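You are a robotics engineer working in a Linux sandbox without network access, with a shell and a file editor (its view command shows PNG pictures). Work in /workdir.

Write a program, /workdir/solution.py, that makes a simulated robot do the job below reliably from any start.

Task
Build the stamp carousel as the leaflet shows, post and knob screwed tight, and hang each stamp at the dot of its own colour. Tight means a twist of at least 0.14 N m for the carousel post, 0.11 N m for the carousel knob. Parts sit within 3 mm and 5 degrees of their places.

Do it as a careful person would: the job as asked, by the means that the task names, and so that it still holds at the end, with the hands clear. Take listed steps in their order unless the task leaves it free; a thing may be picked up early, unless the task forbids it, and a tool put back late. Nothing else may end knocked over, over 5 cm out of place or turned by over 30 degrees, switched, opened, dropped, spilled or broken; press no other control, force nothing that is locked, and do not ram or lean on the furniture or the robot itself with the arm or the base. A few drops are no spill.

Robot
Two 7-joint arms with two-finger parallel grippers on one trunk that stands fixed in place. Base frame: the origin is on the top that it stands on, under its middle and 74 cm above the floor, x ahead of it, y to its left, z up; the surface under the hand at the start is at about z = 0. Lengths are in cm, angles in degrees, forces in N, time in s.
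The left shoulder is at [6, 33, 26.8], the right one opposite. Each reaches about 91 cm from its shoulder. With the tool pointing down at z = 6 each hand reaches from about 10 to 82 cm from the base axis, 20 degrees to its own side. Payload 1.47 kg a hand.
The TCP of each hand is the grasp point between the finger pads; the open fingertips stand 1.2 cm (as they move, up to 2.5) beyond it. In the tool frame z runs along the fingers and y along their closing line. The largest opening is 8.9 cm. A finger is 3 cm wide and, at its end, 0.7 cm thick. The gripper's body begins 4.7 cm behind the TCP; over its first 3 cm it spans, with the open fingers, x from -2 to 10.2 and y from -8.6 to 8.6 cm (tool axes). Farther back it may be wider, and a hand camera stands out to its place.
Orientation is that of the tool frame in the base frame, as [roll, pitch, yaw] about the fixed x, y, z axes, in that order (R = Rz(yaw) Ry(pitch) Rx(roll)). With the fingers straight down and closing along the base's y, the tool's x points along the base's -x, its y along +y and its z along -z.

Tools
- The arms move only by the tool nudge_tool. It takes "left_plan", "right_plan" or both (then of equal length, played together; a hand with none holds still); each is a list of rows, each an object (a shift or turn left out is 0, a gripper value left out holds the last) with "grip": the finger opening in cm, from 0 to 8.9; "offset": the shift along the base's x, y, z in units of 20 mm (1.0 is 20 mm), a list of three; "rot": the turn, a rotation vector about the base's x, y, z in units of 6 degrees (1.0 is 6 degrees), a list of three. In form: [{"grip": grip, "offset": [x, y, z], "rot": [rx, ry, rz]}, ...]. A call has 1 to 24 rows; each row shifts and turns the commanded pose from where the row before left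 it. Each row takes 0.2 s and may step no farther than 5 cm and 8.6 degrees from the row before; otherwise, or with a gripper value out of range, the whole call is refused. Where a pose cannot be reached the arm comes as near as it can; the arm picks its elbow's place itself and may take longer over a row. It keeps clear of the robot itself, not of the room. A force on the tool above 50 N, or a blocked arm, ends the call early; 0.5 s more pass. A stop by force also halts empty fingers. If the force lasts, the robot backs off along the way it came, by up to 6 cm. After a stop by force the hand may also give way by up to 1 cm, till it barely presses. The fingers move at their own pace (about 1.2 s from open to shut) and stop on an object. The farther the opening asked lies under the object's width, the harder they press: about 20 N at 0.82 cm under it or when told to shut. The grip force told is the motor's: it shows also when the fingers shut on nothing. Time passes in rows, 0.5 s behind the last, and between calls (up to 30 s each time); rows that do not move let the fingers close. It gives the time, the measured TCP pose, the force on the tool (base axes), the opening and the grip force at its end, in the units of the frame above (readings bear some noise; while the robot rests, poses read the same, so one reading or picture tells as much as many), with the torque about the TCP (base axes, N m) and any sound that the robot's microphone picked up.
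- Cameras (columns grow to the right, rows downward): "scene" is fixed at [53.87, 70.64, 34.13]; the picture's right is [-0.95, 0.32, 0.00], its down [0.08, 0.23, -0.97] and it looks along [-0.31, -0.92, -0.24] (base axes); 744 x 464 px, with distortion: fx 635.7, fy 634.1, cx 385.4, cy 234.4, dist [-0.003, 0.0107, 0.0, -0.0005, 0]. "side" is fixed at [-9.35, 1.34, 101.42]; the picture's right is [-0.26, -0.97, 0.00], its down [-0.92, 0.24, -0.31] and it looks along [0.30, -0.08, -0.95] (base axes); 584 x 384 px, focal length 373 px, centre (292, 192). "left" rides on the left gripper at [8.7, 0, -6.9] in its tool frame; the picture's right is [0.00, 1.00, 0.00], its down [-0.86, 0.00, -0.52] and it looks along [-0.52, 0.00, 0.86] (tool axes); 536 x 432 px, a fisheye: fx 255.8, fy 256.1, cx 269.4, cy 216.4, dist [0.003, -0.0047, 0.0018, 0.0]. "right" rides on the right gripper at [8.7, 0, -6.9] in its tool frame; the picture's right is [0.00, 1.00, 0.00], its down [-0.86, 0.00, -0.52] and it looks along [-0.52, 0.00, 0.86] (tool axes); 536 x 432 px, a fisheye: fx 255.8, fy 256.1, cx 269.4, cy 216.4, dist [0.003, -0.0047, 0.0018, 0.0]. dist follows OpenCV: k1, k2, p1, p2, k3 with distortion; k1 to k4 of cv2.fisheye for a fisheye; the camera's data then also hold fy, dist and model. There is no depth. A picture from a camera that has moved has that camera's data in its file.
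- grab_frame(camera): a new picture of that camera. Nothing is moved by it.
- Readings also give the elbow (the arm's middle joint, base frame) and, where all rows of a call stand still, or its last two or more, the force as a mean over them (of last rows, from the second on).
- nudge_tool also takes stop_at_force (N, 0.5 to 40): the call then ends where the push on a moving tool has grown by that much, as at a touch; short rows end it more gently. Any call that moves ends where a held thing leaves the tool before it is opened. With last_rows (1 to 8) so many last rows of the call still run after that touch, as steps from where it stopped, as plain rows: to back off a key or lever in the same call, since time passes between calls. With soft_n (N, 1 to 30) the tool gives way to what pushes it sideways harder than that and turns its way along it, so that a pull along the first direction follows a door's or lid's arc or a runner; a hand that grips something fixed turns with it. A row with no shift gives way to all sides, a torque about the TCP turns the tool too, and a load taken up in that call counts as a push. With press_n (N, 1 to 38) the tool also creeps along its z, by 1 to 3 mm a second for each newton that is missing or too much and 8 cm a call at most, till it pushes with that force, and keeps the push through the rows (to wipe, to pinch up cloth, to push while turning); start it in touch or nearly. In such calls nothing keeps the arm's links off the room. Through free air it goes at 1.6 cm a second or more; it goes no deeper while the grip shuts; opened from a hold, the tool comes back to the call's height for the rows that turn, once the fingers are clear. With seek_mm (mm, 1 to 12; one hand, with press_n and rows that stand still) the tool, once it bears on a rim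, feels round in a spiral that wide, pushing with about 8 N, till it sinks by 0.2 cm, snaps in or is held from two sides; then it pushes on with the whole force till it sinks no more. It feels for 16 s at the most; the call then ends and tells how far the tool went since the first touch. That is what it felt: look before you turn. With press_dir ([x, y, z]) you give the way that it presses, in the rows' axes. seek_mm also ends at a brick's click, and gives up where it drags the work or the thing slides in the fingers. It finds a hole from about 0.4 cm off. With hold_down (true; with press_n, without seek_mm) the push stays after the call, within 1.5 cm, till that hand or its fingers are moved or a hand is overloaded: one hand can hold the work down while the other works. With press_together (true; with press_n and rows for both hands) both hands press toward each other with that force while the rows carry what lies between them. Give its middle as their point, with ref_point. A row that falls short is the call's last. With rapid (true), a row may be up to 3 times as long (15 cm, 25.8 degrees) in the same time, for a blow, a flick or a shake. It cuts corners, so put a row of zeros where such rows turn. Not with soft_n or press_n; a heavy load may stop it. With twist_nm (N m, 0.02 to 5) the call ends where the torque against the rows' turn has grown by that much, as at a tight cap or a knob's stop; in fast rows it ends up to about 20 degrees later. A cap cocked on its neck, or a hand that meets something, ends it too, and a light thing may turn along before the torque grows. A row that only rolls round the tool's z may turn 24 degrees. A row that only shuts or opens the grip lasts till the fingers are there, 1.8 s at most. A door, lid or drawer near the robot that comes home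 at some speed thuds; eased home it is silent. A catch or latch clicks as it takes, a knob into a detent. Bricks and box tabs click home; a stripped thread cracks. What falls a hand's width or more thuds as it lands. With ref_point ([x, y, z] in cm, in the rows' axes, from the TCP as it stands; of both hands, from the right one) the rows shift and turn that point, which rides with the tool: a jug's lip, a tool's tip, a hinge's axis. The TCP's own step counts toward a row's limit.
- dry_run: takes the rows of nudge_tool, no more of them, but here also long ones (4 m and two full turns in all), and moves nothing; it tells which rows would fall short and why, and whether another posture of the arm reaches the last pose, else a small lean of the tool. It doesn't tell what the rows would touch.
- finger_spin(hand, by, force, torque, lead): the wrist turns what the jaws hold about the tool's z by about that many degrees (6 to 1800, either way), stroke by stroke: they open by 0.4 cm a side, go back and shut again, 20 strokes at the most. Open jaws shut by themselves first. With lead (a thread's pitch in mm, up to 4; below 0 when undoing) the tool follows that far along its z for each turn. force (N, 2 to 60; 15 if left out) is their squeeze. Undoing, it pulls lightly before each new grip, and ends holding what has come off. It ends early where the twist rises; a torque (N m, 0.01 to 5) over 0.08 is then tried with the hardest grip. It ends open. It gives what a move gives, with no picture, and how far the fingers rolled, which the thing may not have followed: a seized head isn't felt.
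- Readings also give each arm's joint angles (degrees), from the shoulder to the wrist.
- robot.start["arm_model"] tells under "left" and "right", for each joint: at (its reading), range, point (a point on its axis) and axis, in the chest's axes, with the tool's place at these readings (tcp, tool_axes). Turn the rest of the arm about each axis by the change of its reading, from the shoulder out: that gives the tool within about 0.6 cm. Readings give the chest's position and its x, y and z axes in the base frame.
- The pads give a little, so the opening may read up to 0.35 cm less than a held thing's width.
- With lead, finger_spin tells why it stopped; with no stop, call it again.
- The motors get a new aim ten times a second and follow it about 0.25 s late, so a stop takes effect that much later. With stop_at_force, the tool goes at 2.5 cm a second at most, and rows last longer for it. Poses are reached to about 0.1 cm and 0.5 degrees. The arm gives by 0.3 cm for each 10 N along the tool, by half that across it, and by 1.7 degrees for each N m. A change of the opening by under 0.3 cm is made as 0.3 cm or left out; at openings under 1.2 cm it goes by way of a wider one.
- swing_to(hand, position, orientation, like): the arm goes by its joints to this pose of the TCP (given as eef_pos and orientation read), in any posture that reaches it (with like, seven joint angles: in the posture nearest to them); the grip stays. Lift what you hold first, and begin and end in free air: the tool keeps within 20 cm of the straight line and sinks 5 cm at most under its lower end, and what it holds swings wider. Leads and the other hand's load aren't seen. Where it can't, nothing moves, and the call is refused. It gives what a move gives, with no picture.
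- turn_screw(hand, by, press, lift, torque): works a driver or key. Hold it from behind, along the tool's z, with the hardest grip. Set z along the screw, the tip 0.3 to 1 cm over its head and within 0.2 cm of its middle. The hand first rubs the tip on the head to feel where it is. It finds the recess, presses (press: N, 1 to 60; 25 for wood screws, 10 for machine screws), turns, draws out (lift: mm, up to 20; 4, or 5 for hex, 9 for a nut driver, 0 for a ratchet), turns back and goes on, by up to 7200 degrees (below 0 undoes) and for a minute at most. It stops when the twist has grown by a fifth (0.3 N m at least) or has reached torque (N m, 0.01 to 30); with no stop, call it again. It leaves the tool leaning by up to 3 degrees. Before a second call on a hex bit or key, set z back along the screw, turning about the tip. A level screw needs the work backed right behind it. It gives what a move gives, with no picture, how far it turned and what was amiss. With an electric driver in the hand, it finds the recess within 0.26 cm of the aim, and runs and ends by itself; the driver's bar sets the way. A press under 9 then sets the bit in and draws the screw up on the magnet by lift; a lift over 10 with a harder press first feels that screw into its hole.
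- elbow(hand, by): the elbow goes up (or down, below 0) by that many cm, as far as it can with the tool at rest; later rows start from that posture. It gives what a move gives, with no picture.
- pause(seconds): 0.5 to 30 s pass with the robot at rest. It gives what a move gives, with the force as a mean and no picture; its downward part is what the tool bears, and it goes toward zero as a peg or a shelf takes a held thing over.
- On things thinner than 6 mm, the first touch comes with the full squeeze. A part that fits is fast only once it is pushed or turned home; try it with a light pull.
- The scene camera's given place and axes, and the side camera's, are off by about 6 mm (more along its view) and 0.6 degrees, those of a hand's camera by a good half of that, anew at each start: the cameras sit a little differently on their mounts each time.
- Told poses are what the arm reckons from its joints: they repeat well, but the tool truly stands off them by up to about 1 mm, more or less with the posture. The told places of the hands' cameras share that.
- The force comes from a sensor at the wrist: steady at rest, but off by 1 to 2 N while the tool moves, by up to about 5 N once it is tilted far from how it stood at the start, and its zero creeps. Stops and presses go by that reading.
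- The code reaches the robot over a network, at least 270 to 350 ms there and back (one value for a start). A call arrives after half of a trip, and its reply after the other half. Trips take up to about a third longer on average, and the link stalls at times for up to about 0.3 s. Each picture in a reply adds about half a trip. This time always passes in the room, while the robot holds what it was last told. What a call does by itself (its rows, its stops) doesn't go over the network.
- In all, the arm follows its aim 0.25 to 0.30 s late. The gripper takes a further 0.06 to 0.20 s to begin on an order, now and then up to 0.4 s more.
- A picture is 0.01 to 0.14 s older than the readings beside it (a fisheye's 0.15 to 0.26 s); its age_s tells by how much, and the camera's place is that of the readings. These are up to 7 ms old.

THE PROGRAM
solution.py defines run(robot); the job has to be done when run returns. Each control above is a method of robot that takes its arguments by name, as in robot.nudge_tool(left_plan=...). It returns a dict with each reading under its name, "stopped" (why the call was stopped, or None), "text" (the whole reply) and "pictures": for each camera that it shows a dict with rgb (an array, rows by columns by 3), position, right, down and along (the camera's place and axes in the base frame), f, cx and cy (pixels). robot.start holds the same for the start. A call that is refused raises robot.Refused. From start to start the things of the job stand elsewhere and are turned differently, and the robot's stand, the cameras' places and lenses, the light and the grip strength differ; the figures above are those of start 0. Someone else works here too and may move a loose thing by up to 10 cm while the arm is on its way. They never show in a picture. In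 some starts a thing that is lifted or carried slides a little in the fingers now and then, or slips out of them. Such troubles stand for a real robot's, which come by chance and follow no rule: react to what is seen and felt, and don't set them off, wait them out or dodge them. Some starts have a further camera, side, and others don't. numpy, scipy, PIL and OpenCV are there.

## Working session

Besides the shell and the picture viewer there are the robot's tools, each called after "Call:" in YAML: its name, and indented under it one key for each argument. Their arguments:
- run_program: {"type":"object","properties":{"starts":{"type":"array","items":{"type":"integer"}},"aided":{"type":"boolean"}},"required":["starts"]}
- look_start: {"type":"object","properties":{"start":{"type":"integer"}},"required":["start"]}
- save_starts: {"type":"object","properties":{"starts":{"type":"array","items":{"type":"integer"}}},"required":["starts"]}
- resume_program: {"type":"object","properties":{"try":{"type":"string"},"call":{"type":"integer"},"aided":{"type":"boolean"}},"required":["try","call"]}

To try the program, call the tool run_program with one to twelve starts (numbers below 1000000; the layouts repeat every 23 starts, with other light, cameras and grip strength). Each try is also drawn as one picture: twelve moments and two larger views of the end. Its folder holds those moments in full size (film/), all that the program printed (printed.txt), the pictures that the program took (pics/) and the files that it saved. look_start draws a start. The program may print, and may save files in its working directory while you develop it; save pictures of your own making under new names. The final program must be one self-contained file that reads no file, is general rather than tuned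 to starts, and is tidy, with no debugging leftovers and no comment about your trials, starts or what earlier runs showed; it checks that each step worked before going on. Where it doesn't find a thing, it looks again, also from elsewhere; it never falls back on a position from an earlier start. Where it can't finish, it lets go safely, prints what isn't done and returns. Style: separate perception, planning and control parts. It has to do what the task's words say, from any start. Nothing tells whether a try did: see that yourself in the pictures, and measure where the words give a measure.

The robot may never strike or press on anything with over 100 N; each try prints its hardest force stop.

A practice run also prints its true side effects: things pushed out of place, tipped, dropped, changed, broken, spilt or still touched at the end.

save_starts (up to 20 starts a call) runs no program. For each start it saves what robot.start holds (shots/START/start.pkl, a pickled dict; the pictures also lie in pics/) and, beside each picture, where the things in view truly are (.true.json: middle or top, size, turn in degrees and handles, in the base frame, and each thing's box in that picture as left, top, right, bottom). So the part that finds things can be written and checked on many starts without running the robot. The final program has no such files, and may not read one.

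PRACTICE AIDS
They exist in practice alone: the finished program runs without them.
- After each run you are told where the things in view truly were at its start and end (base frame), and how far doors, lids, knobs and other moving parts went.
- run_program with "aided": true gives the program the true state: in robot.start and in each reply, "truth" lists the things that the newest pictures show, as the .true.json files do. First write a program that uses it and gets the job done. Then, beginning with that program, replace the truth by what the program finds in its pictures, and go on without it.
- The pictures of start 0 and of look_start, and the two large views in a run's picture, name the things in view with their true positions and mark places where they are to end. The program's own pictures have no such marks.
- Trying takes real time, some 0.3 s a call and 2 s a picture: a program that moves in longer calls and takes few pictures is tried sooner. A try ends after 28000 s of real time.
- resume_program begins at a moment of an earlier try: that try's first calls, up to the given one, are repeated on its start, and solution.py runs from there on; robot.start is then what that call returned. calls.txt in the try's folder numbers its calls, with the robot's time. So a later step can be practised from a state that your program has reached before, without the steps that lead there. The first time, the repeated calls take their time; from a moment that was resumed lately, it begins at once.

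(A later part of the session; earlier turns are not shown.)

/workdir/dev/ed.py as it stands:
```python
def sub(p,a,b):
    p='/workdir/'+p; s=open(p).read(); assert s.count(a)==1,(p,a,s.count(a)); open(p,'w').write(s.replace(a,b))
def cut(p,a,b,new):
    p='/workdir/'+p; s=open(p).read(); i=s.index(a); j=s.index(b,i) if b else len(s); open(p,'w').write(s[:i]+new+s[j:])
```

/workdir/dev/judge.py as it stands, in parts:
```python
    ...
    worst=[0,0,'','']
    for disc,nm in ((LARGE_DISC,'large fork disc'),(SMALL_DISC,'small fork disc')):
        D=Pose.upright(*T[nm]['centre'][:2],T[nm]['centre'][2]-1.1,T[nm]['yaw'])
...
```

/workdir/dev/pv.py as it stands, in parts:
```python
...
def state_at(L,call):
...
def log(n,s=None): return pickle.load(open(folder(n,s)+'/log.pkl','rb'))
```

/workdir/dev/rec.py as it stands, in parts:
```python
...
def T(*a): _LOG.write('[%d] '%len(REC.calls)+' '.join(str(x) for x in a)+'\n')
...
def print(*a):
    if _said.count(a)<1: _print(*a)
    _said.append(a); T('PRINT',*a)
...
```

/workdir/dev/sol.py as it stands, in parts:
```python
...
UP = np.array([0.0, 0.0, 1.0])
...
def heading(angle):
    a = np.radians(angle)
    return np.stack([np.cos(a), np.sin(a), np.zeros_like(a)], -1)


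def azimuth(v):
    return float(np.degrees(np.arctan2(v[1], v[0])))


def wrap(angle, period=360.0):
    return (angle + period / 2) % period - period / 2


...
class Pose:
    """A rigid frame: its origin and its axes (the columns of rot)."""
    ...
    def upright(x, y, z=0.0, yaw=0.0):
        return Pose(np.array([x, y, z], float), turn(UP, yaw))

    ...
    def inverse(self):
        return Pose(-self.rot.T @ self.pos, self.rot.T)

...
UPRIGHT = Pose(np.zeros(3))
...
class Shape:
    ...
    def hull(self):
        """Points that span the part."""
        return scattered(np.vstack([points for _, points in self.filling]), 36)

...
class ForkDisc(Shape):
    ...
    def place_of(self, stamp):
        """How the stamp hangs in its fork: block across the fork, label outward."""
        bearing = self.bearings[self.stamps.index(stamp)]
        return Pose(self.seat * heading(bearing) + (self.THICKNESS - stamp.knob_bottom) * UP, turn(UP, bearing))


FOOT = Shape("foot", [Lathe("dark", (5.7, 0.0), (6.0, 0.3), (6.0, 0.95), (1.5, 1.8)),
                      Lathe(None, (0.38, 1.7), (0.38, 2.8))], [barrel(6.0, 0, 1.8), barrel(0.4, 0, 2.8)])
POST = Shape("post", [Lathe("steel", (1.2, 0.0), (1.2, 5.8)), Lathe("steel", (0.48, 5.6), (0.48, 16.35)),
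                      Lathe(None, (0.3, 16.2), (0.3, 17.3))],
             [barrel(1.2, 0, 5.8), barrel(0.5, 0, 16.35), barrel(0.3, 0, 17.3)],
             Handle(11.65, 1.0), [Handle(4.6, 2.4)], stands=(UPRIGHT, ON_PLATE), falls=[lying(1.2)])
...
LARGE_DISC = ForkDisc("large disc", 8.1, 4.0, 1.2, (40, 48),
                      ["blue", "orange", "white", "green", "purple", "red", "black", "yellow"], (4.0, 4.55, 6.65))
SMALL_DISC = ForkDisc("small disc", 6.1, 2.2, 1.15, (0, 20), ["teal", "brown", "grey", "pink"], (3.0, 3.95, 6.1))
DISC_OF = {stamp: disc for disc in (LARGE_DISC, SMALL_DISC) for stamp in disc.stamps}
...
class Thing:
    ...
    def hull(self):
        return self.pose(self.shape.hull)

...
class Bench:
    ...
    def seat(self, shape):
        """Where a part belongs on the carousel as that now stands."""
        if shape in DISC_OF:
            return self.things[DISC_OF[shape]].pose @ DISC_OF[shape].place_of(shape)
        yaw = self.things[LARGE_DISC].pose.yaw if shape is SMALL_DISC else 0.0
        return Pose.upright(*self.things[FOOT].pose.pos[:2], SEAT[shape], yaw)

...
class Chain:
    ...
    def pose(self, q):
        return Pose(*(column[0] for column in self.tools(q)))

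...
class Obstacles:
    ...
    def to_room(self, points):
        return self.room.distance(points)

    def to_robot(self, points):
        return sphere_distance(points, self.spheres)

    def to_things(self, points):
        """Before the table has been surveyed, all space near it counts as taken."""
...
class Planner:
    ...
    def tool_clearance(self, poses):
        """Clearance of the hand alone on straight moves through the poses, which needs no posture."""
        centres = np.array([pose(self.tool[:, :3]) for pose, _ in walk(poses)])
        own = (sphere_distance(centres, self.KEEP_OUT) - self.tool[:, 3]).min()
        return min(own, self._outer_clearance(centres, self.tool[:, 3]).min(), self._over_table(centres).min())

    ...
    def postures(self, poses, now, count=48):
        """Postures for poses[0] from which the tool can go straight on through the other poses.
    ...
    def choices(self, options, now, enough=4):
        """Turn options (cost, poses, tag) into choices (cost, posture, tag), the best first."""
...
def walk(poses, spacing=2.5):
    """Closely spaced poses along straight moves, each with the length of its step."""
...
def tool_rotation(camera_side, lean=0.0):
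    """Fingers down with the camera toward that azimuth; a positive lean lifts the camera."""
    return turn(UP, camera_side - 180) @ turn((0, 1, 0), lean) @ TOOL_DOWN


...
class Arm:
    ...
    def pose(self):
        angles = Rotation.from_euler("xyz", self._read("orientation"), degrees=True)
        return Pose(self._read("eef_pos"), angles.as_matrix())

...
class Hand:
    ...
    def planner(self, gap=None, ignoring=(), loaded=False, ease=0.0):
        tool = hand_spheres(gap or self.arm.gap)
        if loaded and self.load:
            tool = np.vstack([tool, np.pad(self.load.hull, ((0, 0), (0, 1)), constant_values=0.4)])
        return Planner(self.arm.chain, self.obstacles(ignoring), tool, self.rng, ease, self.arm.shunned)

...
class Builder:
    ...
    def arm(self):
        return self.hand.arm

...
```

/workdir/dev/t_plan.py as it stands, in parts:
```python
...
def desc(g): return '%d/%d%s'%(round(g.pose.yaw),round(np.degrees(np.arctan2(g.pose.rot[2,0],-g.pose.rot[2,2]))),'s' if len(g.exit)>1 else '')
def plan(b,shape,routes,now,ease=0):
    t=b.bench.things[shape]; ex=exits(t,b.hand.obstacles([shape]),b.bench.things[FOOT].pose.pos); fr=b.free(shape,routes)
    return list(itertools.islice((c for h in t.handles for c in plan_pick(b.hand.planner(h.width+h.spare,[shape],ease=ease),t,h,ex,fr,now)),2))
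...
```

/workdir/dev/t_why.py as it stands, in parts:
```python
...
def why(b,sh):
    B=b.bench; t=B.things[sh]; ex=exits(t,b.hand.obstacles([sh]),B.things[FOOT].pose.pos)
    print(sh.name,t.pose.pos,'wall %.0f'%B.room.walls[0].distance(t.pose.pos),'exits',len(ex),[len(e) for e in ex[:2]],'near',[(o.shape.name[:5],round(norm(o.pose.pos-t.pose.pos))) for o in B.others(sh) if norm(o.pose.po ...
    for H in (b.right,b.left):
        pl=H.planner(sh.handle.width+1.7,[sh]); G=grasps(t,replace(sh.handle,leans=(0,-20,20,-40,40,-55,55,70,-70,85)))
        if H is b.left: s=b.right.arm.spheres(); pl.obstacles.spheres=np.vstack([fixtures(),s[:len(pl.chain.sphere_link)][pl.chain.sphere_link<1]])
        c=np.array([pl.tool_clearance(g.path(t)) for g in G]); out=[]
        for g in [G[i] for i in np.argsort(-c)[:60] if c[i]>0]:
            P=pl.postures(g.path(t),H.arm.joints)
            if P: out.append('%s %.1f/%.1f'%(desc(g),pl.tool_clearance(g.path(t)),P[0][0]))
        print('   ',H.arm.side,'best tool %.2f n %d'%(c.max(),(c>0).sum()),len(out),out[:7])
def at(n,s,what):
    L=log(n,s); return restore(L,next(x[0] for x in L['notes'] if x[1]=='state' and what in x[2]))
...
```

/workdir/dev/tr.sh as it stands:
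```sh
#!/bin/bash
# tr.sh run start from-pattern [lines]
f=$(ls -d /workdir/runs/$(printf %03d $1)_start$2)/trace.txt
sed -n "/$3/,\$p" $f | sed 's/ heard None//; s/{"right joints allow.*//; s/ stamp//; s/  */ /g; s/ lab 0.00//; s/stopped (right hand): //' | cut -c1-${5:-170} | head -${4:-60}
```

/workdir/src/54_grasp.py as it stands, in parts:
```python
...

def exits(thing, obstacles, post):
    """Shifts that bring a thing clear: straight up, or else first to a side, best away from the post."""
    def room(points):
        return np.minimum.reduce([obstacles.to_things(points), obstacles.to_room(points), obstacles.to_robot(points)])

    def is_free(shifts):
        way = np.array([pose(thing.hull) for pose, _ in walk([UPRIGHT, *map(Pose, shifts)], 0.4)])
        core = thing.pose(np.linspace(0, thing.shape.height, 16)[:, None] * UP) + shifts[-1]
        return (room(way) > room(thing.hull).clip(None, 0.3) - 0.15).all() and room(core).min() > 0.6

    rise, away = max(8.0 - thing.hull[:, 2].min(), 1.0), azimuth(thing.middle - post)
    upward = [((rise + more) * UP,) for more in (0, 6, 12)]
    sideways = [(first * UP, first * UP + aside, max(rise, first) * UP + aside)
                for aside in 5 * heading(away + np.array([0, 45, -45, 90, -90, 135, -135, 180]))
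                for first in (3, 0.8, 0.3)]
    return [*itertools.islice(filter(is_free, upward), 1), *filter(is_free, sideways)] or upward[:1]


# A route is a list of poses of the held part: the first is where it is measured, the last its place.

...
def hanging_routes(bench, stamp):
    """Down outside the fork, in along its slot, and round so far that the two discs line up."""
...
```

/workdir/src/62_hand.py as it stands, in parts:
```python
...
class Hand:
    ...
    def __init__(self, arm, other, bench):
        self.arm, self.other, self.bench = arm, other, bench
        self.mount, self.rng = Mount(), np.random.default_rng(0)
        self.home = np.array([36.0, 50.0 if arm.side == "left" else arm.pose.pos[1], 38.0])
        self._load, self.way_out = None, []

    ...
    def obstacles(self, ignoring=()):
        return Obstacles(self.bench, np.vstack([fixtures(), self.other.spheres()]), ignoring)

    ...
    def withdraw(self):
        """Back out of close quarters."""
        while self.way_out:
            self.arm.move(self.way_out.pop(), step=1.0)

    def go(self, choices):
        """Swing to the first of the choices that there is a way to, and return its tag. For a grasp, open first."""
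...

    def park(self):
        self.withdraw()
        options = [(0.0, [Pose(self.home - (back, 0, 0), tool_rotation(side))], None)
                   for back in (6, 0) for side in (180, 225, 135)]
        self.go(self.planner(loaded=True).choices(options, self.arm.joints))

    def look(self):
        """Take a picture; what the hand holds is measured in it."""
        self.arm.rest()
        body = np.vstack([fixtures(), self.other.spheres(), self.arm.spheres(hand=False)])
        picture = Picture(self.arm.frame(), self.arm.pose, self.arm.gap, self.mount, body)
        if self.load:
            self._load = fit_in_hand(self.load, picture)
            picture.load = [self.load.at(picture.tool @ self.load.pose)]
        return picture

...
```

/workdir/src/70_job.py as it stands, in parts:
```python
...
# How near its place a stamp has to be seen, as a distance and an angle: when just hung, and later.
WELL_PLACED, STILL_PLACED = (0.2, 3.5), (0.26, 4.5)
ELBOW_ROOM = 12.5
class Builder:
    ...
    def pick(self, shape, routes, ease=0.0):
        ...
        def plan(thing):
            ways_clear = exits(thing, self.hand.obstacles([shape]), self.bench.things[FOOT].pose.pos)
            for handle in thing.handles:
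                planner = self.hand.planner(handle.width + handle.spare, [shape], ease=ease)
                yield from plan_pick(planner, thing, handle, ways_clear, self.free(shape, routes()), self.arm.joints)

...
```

```bash
cd /workdir/dev; python3 judge.py 32; cd ..; dev/tr.sh 32 22 "hang the white" 200 150 | grep -v "inhand\|~ nudge_tool stopped in row .* changed\|REFUSED\|refit [a-z]* True" | head -90
```

```text
032_start11 52.74 grey  153 pink  discs 142 wrench ['0.176', '0.225'] 6 spins [(578, 'ked for')] set()
032_start13 0.22 pink  4 brown discs 0 wrench ['0.176', '0.215'] 8 spins [(520, 'ked for'), (405, 'ked for')] set()
032_start14 0.18 white 2 purpl discs 0 wrench ['0.193', '0.236'] 9 spins [(507, 'ked for'), (333, 'ked for')] set()
032_start15 50.06 grey  106 grey  discs -67 wrench ['0.155', '0.247'] 6 spins [(558, 'ked for')] set()
032_start17 52.82 grey  168 brown discs 91 wrench ['0.184', '0.275'] 9 spins [(536, 'ked for')] set()
032_start18 0.13 white 4 teal  discs 0 wrench ['0.179', '0.214'] 17 spins [(720, ''), (721, 'ked for'), (600, ''), (651, 'ked for')] set()
032_start19 0.22 blue  2 white discs 0 wrench ['0.164', '0.241'] 10 spins [(486, 'ked for'), (368, 'ked for')] set()
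032_start20 0.19 orang 2 pink  discs -1 wrench ['0.183', '0.214'] 6 spins [(529, 'ked for'), (815, ''), (433, 'ked for')] set()
032_start21 0.18 black 1 orang discs 0 wrench ['0.174', '0.255'] 10 spins [(500, 'ked for'), (347, 'ked for')] set()
032_start22 60.74 grey  138 teal  discs -166 wrench ['0.185', '0.228'] 9 spins [(547, 'ked for')] set()
[253] ===== hang the white cpu 104 clock 646.1
[257] take white [ 28.9 -29.36 0. ] y173.8 t0.0 side 165 lean 0 w 2.2 exit 1
[262] ~ swing_to the held thing left the tool; the commanded pose heard thud [36.1, -21.82, 19.93] [0.5, -0.3, 0.4] {'head pan, tilt': [-17.8, 63.9]}
[262] PRINT Trying to hang the white: the part slipped out of the fingers.
[289] stock: missing [] lying ['white'] changed [('white stamp', '[ 35.81 -22.32 0.95] y-97.1 t88.0'), ('spacer', '[ 23. -35.47 -0. ] y0.0 t0.0')] lea
[293] take white [ 35.82 -22.11 0.95] y-99.0 t88.0 side -15 lean 75 w 2.2 exit 1
[303] release white off [-0.06 0.02 -0.02] F [-0.6 0.2 0.6]
[304] PRINT Trying to hang the white: the arm has no free way there.
[309] take white [36. 12.43 0. ] y134.0 t0.0 side 0 lean 0 w 2.2 exit 1
[317] refit large disc True d [-0.06 -0.03 -0.05] yaw -0.1 tilt 0.6 sup 0.67 paint 1.06
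[320] release white off [0.01 0.02 0.04] F [-0.4 0.1 0. ]
[324] refit large disc True d [-0.1 0.01 0. ] yaw 0.1 tilt 0.4 sup 0.59 paint 1.01
[324] mounted white True rel [ 0.27 -0.03 0. ] [ 0.12 1.72 -0.91] sup 0.60 paint 0.93
[331] mounted white True rel [ 0.21 -0.01 0.03] [-0.32 1.49 -0.77] sup 0.58 paint 0.89
[331] PRINT Trying to hang the white: the white stamp hangs off its place.
[335] refit large disc True d [-0.08 0.03 -0.06] yaw -0.1 tilt 0.5 sup 0.60 paint 1.04
[335] mounted white True rel [0.28 0.01 0. ] [-0.64 1.51 -0.44] sup 0.57 paint 0.92
[335] take white [37.62 -9.11 3.39] y-10.6 t1.1 side 0 lean 0 w 2.2 exit 1
[343] refit large disc True d [ 0.2 0.13 -0.19] yaw 2.2 tilt 0.5 sup 0.59 paint 1.08
[346] release white off [0.3 0.03 0.19] F [2.4 0. 1.9]
[350] refit large disc True d [ 0.13 -0.04 0.12] yaw 0.4 tilt 0.3 sup 0.60 paint 1.03
[350] mounted white True rel [ 0.13 -0.07 0. ] [ 0.14 1.06 -2.29] sup 0.59 paint 0.93
[350] ===== hang the black cpu 132 clock 851.2
[354] take black [25.82 10.23 0. ] y94.4 t0.0 side -15 lean 0 w 2.2 exit 1
[361] refit large disc True d [0.21 0.03 0.13] yaw 0.0 tilt 0.4 sup 0.57 paint 1.05
[364] release black off [ 0.01 -0.02 -0.05] F [-0.1 0.2 -0.2]
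[368] refit large disc True d [ 0.08 -0.06 -0.02] yaw -0.2 tilt 0.5 sup 0.62 paint 1.05
[368] mounted black True rel [ 0.19 -0.01 0. ] [-1.11 0.54 0.22] sup 0.61 paint 1.07
[368] ===== hang the orange cpu 134 clock 886.0
[371] take orange [19.56 5.03 0. ] y122.3 t0.0 side -15 lean 0 w 2.2 exit 1
[379] refit large disc True d [-0.13 0.04 -0.02] yaw 0.3 tilt 0.4 sup 0.67 paint 1.04
[382] release orange off [ 0.02 0.1 -0. ] F [-0.1 0.3 0.3]
[386] refit large disc True d [-0.01 0.01 0. ] yaw 0.1 tilt 0.4 sup 0.64 paint 1.03
[386] mounted orange True rel [0. 0.01 0.01] [-0.56 -1.36 -0.82] sup 0.70 paint 1.01
[386] ===== hang the red cpu 137 clock 922.8
[390] take red [16.65 21.21 0. ] y-179.4 t0.0 side -165 lean 0 w 2.2 exit 1
[398] refit large disc True d [ 0.04 -0.05 0.06] yaw -0.3 tilt 0.5 sup 0.67 paint 1.04
[401] release red off [-0. 0.05 0.04] F [-0.4 0.1 0. ]
[405] refit large disc True d [ 0. -0.01 0. ] yaw 0.0 tilt 0.2 sup 0.67 paint 1.03
[405] mounted red True rel [-0. 0.02 -0. ] [-0.26 0.11 -0.63] sup 0.80 paint 0.88
[405] ===== hang the green cpu 139 clock 960.2
[409] take green [ 30.46 -36.14 0. ] y-29.8 t0.0 side 0 lean 0 w 2.2 exit 1
[417] refit large disc True d [-0.04 -0.07 -0.08] yaw -0.0 tilt 0.1 sup 0.68 paint 0.85
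[420] release green off [ 0.07 0. -0.06] F [-0.1 0. 0.1]
[424] refit large disc True d [-0. 0. 0.] yaw 0.0 tilt 0.1 sup 0.66 paint 0.92
[424] mounted green True rel [ 0.07 -0.01 0. ] [-1.06 -0.89 -0.23] sup 0.67 paint 0.98
[424] ===== hang the yellow cpu 142 clock 996.5
[427] take yellow [14.24 15.5 0. ] y107.1 t0.0 side 165 lean 0 w 2.2 exit 1
[436] refit large disc True d [0.07 0.07 0.08] yaw -0.0 tilt 0.1 sup 0.69 paint 1.03
[439] release yellow off [ 0.08 0.03 -0.02] F [-0.3 0.2 0.4]
[443] refit large disc True d [ 0.03 0.03 -0.01] yaw -0.1 tilt 0.4 sup 0.69 paint 1.04
[443] mounted yellow True rel [-0.05 0.02 -0. ] [-0.17 0.2 -0.08] sup 0.78 paint 0.98
[443] ===== inspect the discs cpu 144 clock 1034.8
[463] mounted blue True rel [-0.09 -0.04 0.02] [ 0.22 -0.33 -4.56] sup 0.56 paint 0.83
[463] mounted white True rel [-0.07 -0.08 0.03] [ 0.8 -0.14 -2.48] sup 0.55 paint 0.76
[463] mounted green True rel [ 0.07 -0.01 0.02] [-0.47 -0.02 0.44] sup 0.60 paint 0.87
[463] mounted purple True rel [ 0.03 -0.07 0.01] [-0.32 0.46 -0.98] sup 0.61 paint 0.90
[463] mounted red True rel [-0.04 0.04 0.01] [-0.5 0.5 0.03] sup 0.67 paint 0.81
[463] mounted orange True rel [-0.01 -0.01 0.01] [-0.58 0.21 -0.6 ] sup 0.68 paint 0.72
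[463] mounted black True rel [ 0.17 -0.09 0.02] [ 0.46 0.54 -0.98] sup 0.64 paint 0.95
[463] mounted yellow True rel [-0.05 0. 0.04] [-0.09 0.25 -1.6 ] sup 0.58 paint 0.80
[463] ===== hang the blue cpu 147 clock 1068.0
[466] refit large disc True d [ 0.01 0.09 -0.07] yaw 0.1 tilt 0.5 sup 0.64 paint 0.98
[466] mounted blue True rel [-0.03 0.03 0. ] [-1.2 -0.36 -4.94] sup 0.69 paint 0.90
[466] take blue [ 30.66 -14.2 3.39] y-102.8 t1.1 side -15 lean 0 w 2.2 exit 1
[474] refit large disc True d [-0.11 -0.09 -0.11] yaw -1.9 tilt 0.4 sup 0.60 paint 0.96
[478] release blue off [ 0.01 -0.05 0.38] F [ 0. -0.1 0.8]
[482] refit large disc True d [-0.02 -0.06 0.07] yaw -0.2 tilt 0.1 sup 0.61 paint 0.98
[482] mounted blue True rel [-0.04 0.04 0.01] [-1.1 -0.24 -2.6 ] sup 0.73 paint 0.84
[482] ===== inspect the discs cpu 148 clock 1103.2
[502] mounted blue True rel [-0.09 0.01 0.02] [-0.41 -0.07 -2.94] sup 0.59 paint 0.77
[502] mounted white True rel [-0.07 -0.1 0.01] [ 0.36 0.8 -1.23] sup 0.54 paint 0.78
[502] mounted green True rel [-0.03 -0.02 0.03] [-0.22 -0.22 -0.39] sup 0.62 paint 0.91
[502] mounted purple True rel [0.03 0.09 0.02] [-0.61 -0.02 -6.69] sup 0.60 paint 0.90
[502] mounted red True rel [-0.11 0.1 0.01] [ -0.58 0.56 -10.51] sup 0.69 paint 0.86
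[502] mounted orange True rel [ 0.02 -0.11 -0. ] [-0.03 0.41 2.95] sup 0.62 paint 0.69
[502] mounted black True rel [0.03 0.11 0.02] [-0.17 -0.11 -4.27] sup 0.63 paint 0.91
[502] mounted yellow True rel [0.18 0.02 0.05] [-0.03 0.44 -1.23] sup 0.60 paint 0.85
[502] ===== hang the purple cpu 151 clock 1135.8
[506] refit large disc True d [-0. -0.1 -0.07] yaw 0.1 tilt 0.1 sup 0.65 paint 0.98
[506] mounted purple True rel [0.1 0.12 0.01] [-0.79 0.44 -7.02] sup 0.71 paint 1.08
[506] take purple [32.47 -1.6 3.33] y73.0 t0.9 side 0 lean 0 w 2.2 exit 1
[515] refit large disc True d [ 0.55 0.83 -0.02] yaw -8.9 tilt 2.0 sup 0.47 paint 0.95
[517] PRINT Trying to hang the purple: the purple stamp met something on its way in.
[524] release purple off [ 0.04 -0.03 0.32] F [-0.1 0.1 0.2]
[525] PRINT Trying to hang the purple: the arm has no free way there.
[529] take purple [34.34 13.73 0. ] y93.5 t0.0 side 15 lean 0 w 2.2 exit 1
[536] refit large disc True d [-0.02 0.04 -0.03] yaw -0.4 tilt 0.4 sup 0.63 paint 0.94
[539] release purple off [0.01 0.08 0. ] F [0.3 0.4 0.6]
[543] refit large disc True d [ 0.01 -0.03 0.05] yaw -0.1 tilt 0.4 sup 0.63 paint 0.95
```

```bash
cd /workdir/dev; cat > t_rad.py <<'E'
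from pv import *
R=[]
for a in sys.argv[1:]:
    n,s=map(int,a.split('/')); L=log(n,s); T={}
    for _,_,c in L['calls']:
        for t in c.get('truth') or []: T[t['name']]=t
    th=state_at(L,10**9)[0]; row=[]
    for disc,nm in ((LARGE_DISC,'large fork disc'),(SMALL_DISC,'small fork disc')):
        D=Pose.upright(*T[nm]['centre'][:2],0,T[nm]['yaw'])
        for st in disc.stamps:
            t=T[st.name.replace(' ',' knob ')]; e=(D@disc.place_of(st)).inverse()(t['centre'])
            m=(th[disc].pose@disc.place_of(st)).inverse()@th[st].pose
            row.append((e[0],e[1],m(st.height/2*UP)[0],wrap(t['yaw']-90-(D@disc.place_of(st)).yaw),m.yaw))
    row=np.array(row); R.append(row); print(a,np.round(row[:,0]*100).astype(int))
R=np.vstack(R); print('true rad',R[:,0].mean(),R[:,0].std(),'tang',R[:,1].std(),'meas-true',(R[:,2]-R[:,0]).mean(),(R[:,2]-R[:,0]).std(),'yaw',R[:,3].std(),(R[:,4]-R[:,3]).std())
E
python3 t_rad.py 31/{1,2,3,4,9,12,16} 32/{13,14,18,19,20,21}; cd ..; dev/tr.sh 32 19 "take the hand" 5
```

```text
31/1 [  9  -5  22   8   5  -1 -13   8  -5   8   8   0]
31/2 [-1 -8 -1 -4 -1  0 -1 -4  4  6  4 14]
31/3 [ 15  18   7  -4 -12  -2 -12  10  13   5   2  -9]
31/4 [-17 -14 -17 -10  -3   2   9  -5  -7 -10  15   6]
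31/9 [-13  -6 -15  -6   4  16  -3   6  -6  16  14  -6]
31/12 [-11   3 -11   3   3  22  -5  -7   8  22  -5 -14]
31/16 [  4   2  -3   0 -13  -8  -4   2 -14  12  17   4]
32/13 [-12 -12  -4  -8   4  10  15  -4  -9  16   7  21]
32/14 [-17   9 -17 -13  -7   1 -10   9   9   6  -7   6]
32/18 [12  1 -9 -5  1 -5 12  1  1  1 -9 -9]
32/19 [ 17   4 -13  -2  -3  -2 -13   5   7  -3   7   7]
32/20 [-15 -17   9  11   7  -3 -10 -12   0   3   6 -19]
32/21 [  4   7  -5  -3   4  -6 -17  -6 -12   8   0 -12]
true rad -0.0026559969853383572 0.0965618889035288 tang 0.07641764759039517 meas-true -0.008580061553162772 0.05215539328741096 yaw 1.0406553275932073 0.6393821303143242
[623] ===== take the hand away cpu 115 clock 1435.4
[623] PRINT Trying to take the hand away: the arm has no free way there.
[623] PRINT Trying to take the hand away: the arm has no free way there.
[623] PRINT Trying to take the hand away: the arm has no free way there.
[623] PRINT Trying to take the hand away: the arm has no free way there.
```

```bash
cd /workdir/dev; cat > t1.py <<'E'
from t_why import *
b=at(32,19,'take the hand'); h=b.hand; pl=h.planner(loaded=True); print(h.home,b.bench.room,b.arm.joints,b.arm.pose.pos)
for back in (6,0):
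  for side in (180,225,135):
    p=Pose(h.home-(back,0,0),tool_rotation(side)); print(back,side,'%.1f'%pl.tool_clearance([p]),len(pl.postures([p],b.arm.joints)))
E
python3 t1.py; cd ..; dev/tr.sh 32 17 "hang the yellow" 200 150 | grep -v "inhand\|~ nudge_tool stopped in row .* changed\|REFUSED\|refit [a-z]* True" | head -24;  dev/tr.sh 32 11 "hang the purple" 200 150 | grep -v "inhand\|~ nudge_tool stopped in row .* changed\|REFUSED\|refit [a-z]* True" | head -16
```

```text
[ 36.   -60.87  38.  ] Room(walls=(Line(point=array([ 25.  , -66.75,   0.  ]), facing=np.float64(96.5)),), leaflet=Line(point=array([ 52.72, -27.36,   0.  ]), facing=np.float64(184.5))) [ 31.8 -34.8 -31.  145.4  -3.7  71.5  67.8] [ 34.68 -30.12  21.88]
6 180 -3.2 0
6 225 -4.1 0
6 135 -1.8 0
0 180 -3.9 0
0 225 -4.7 0
0 135 -2.4 0
[287] ===== hang the yellow cpu 66 clock 658.7
[290] take yellow [17.68 10.81 0. ] y-87.7 t0.0 side 0 lean 0 w 2.2 exit 1
[298] refit large disc True d [ 0.04 0.09 -0.02] yaw 0.2 tilt 0.5 sup 0.67 paint 0.90
[301] release yellow off [-0.07 -0. -0.07] F [ 1.2 0.3 -0.3]
[305] refit large disc True d [0.05 0.04 0. ] yaw -0.5 tilt 0.2 sup 0.68 paint 0.94
[305] mounted yellow True rel [ 0.21 -0.11 0.01] [0.57 0.62 0.74] sup 0.72 paint 0.99
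[312] mounted yellow True rel [ 0.19 -0.09 0.05] [-0.07 1. 1.2 ] sup 0.73 paint 0.93
[312] PRINT Trying to hang the yellow: the yellow stamp hangs off its place.
[315] refit large disc True d [ 0.03 0.06 -0.07] yaw 0.1 tilt 0.4 sup 0.67 paint 0.97
[315] mounted yellow True rel [ 0.19 -0.12 0. ] [0.57 0.63 1.35] sup 0.64 paint 1.01
[315] take yellow [ 32.54 -21.52 3.34] y-123.4 t0.9 side 0 lean 0 w 2.2 exit 1
[323] refit large disc True d [-0.5 -0.64 -0.03] yaw -0.2 tilt 0.1 sup 0.57 paint 0.78
[326] release yellow off [0.07 0.05 0.07] F [0.7 0.1 0.3]
[330] refit large disc True d [0.05 0.01 0.04] yaw 0.2 tilt 0.4 sup 0.64 paint 0.88
[330] mounted yellow True rel [-0.04 -0.01 0.01] [-0.56 1.28 0.01] sup 0.66 paint 0.92
[330] ===== inspect the discs cpu 71 clock 736.3
[350] mounted blue True rel [0.02 0.02 0.02] [ 0.38 0.57 -2.05] sup 0.62 paint 0.74
[350] mounted white True rel [ 0.19 -0.04 0.03] [-0.15 0.51 11.65] sup 0.59 paint 0.91
[350] mounted green True rel [ 0.68 -0.13 0.05] [ -1.68 -2.61 -15.43] sup 0.65 paint 0.95
[350] mounted purple True rel [-0.05 0.1 0.01] [ 0.46 0.25 -5.96] sup 0.62 paint 0.88
[350] mounted red True rel [-0.05 0.09 0.01] [ 0.04 0.61 -0.12] sup 0.67 paint 0.92
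[350] mounted orange True rel [-0. 0.06 0.03] [0.48 0.13 0.42] sup 0.61 paint 0.84
[350] mounted black True rel [ 0.05 -0.03 0.01] [-0.6 0.11 -2.68] sup 0.70 paint 0.91
[350] mounted yellow True rel [-0.11 -0.05 0.01] [ 0.5 0.26 -0.72] sup 0.67 paint 0.72
[179] ===== hang the purple cpu 52 clock 484.6
[182] take purple [ 13.35 -41.72 0. ] y-131.5 t0.0 side 0 lean -55 w 2.2 exit 1
[191] refit large disc True d [0.1 0.05 0.08] yaw 1.6 tilt 0.7 sup 0.52 paint 0.92
[194] release purple off [-0.05 0.07 0.04] F [0. 0.1 0.4]
[198] refit large disc False d [0. 0. 0.] yaw 0.0 tilt 0.7 sup 0.52 paint 0.48
[202] refit large disc True d [ 0.1 -0.12 -0.06] yaw -0.4 tilt 0.4 sup 0.53 paint 0.84
[202] mounted purple True rel [0.27 0.06 0.02] [0.11 0.27 1.7 ] sup 0.79 paint 0.92
[210] mounted purple True rel [0.44 0.02 0.06] [0. 0.84 1.86] sup 0.72 paint 0.99
[210] PRINT Trying to hang the purple: the purple stamp hangs off its place.
[213] refit large disc True d [-0.01 -0.04 -0. ] yaw -0.1 tilt 0.1 sup 0.63 paint 1.03
[213] mounted purple True rel [ 0.41 0.07 -0. ] [0.04 0.45 0.98] sup 0.62 paint 1.07
[213] take purple [ 25.2 -27.08 3.36] y122.3 t0.5 side -45 lean -20 w 2.2 exit 1
[221] refit large disc True d [ 0. 0.15 -0.13] yaw -1.1 tilt 0.5 sup 0.57 paint 1.02
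[224] release purple off [-0.04 0.09 0.08] F [0.2 0.1 1.3]
[228] refit large disc True d [-0.03 0.18 0.08] yaw -0.2 tilt 0.1 sup 0.62 paint 1.04
[228] mounted purple True rel [-0.08 0.11 0. ] [0.19 0.15 2.78] sup 0.63 paint 1.08
```

```bash
cd /workdir && cat > dev/e.py <<'E'
from ed import *
cut('src/54_grasp.py','def exits(','# A route is','''def exits(thing, bench, obstacles):
    """Shifts that bring a thing clear: out of its fork, or straight up, or else first to a side."""
    def room(points):
        return np.minimum.reduce([obstacles.to_things(points), obstacles.to_room(points), obstacles.to_robot(points)])

    def leeway(shifts):
        way = np.array([pose(thing.hull) for pose, _ in walk([UPRIGHT, *map(Pose, shifts)], 0.4)])
        return min((room(way) - room(thing.hull).clip(None, 0.3)).min() + 0.15, room(way[-1]).min() - 0.3)

    if thing.shape in bench.mounted:
        route = hanging_routes(bench, thing.shape)[0]
        return [tuple(pose.pos - route[2].pos + UP for pose in route[2::-1])]
    rise, away = max(8.0 - thing.hull[:, 2].min(), 1.0), azimuth(thing.middle - bench.seat(POST).pos)
    upward = [((rise + more) * UP,) for more in (0, 6, 12)]
    sideways = [(first * UP, first * UP + aside, max(rise, first) * UP + aside)
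                for side in heading(away + np.array([0, 45, -45, 90, -90, 135, -135, 180]))
                for aside in (5 * side, 9 * side) for first in (3, 0.8, 0.3)]
    free = [shifts for shifts in upward + sideways if leeway(shifts) > 0]
    return free or [max(upward + sideways, key=leeway)]


''')
sub('src/70_job.py','exits(thing, self.hand.obstacles([shape]), self.bench.things[FOOT].pose.pos)','exits(thing, self.bench, self.hand.obstacles([shape]))')
sub('dev/t_plan.py','exits(t,b.hand.obstacles([shape]),b.bench.things[FOOT].pose.pos)','exits(t,b.bench,b.hand.obstacles([shape]))')
sub('dev/t_why.py','exits(t,b.hand.obstacles([sh]),B.things[FOOT].pose.pos)','exits(t,B,b.hand.obstacles([sh]))')
sub('src/70_job.py','(0.2, 3.5), (0.26, 4.5)','(0.21, 3.5), (0.24, 4.2)')
sub('src/62_hand.py','''        self.home = np.array([36.0, 50.0 if arm.side == "left" else arm.pose.pos[1], 38.0])
''','')
cut('src/62_hand.py','    def park','    def look','''    def park(self):
        """Go high up on this hand's own side of the table."""
        self.withdraw()
        y = 50.0 if self.arm.side == "left" else self.bench.room.walls[0].point[1] + 15
        options = [(inward / 5, [Pose(np.array([x, y - np.sign(y) * inward, 38.0]), tool_rotation(side))], None)
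                   for x, inward, side in itertools.product((30, 36), (0, 12), (180, 225, 135))]
        self.go(self.planner(loaded=True).choices(options, self.arm.joints))

''')
E
python3 dev/e.py && python3 dev/build.py dev/rec.py; cd dev; cat > t1.py <<'E'
from t_why import *
for n,s in ((32,19),(32,21)):
  b=at(n,s,'take the hand'); out=[]
  for sh in list(DISC_OF):
    t=time.time(); ch=plan(b,sh,hanging_routes(b.bench,sh),b.arm.joints); out.append('%s %s %.0fs'%(sh.name[:3],ch and desc(ch[0][2]),time.time()-t))
  print(out, ch[0][2].exit)
E
python3 t1.py
```

```text
2465 lines
['blu 0/-20s 1s', 'ora [] 1s', 'whi [] 1s', 'gre [] 1s', 'pur 0/-20s 1s', 'red [] 1s', 'bla [] 1s', 'yel [] 1s', 'tea 0/0s 1s', 'bro 0/0s 1s', 'gre 180/0s 1s', 'pin 180/0s 1s'] (array([0., 0., 1.]), array([-3.27, -0.08,  1.  ]), array([-3.27, -0.08,  5.  ]))
['blu 0/-20s 1s', 'ora [] 1s', 'whi [] 1s', 'gre [] 1s', 'pur [] 1s', 'red [] 1s', 'bla [] 1s', 'yel [] 1s', 'tea 0/0s 1s', 'bro 0/0s 1s', 'gre 180/0s 1s', 'pin 180/0s 1s'] (array([0., 0., 1.]), array([-3.18,  0.76,  1.  ]), array([-3.18,  0.76,  5.  ]))
```

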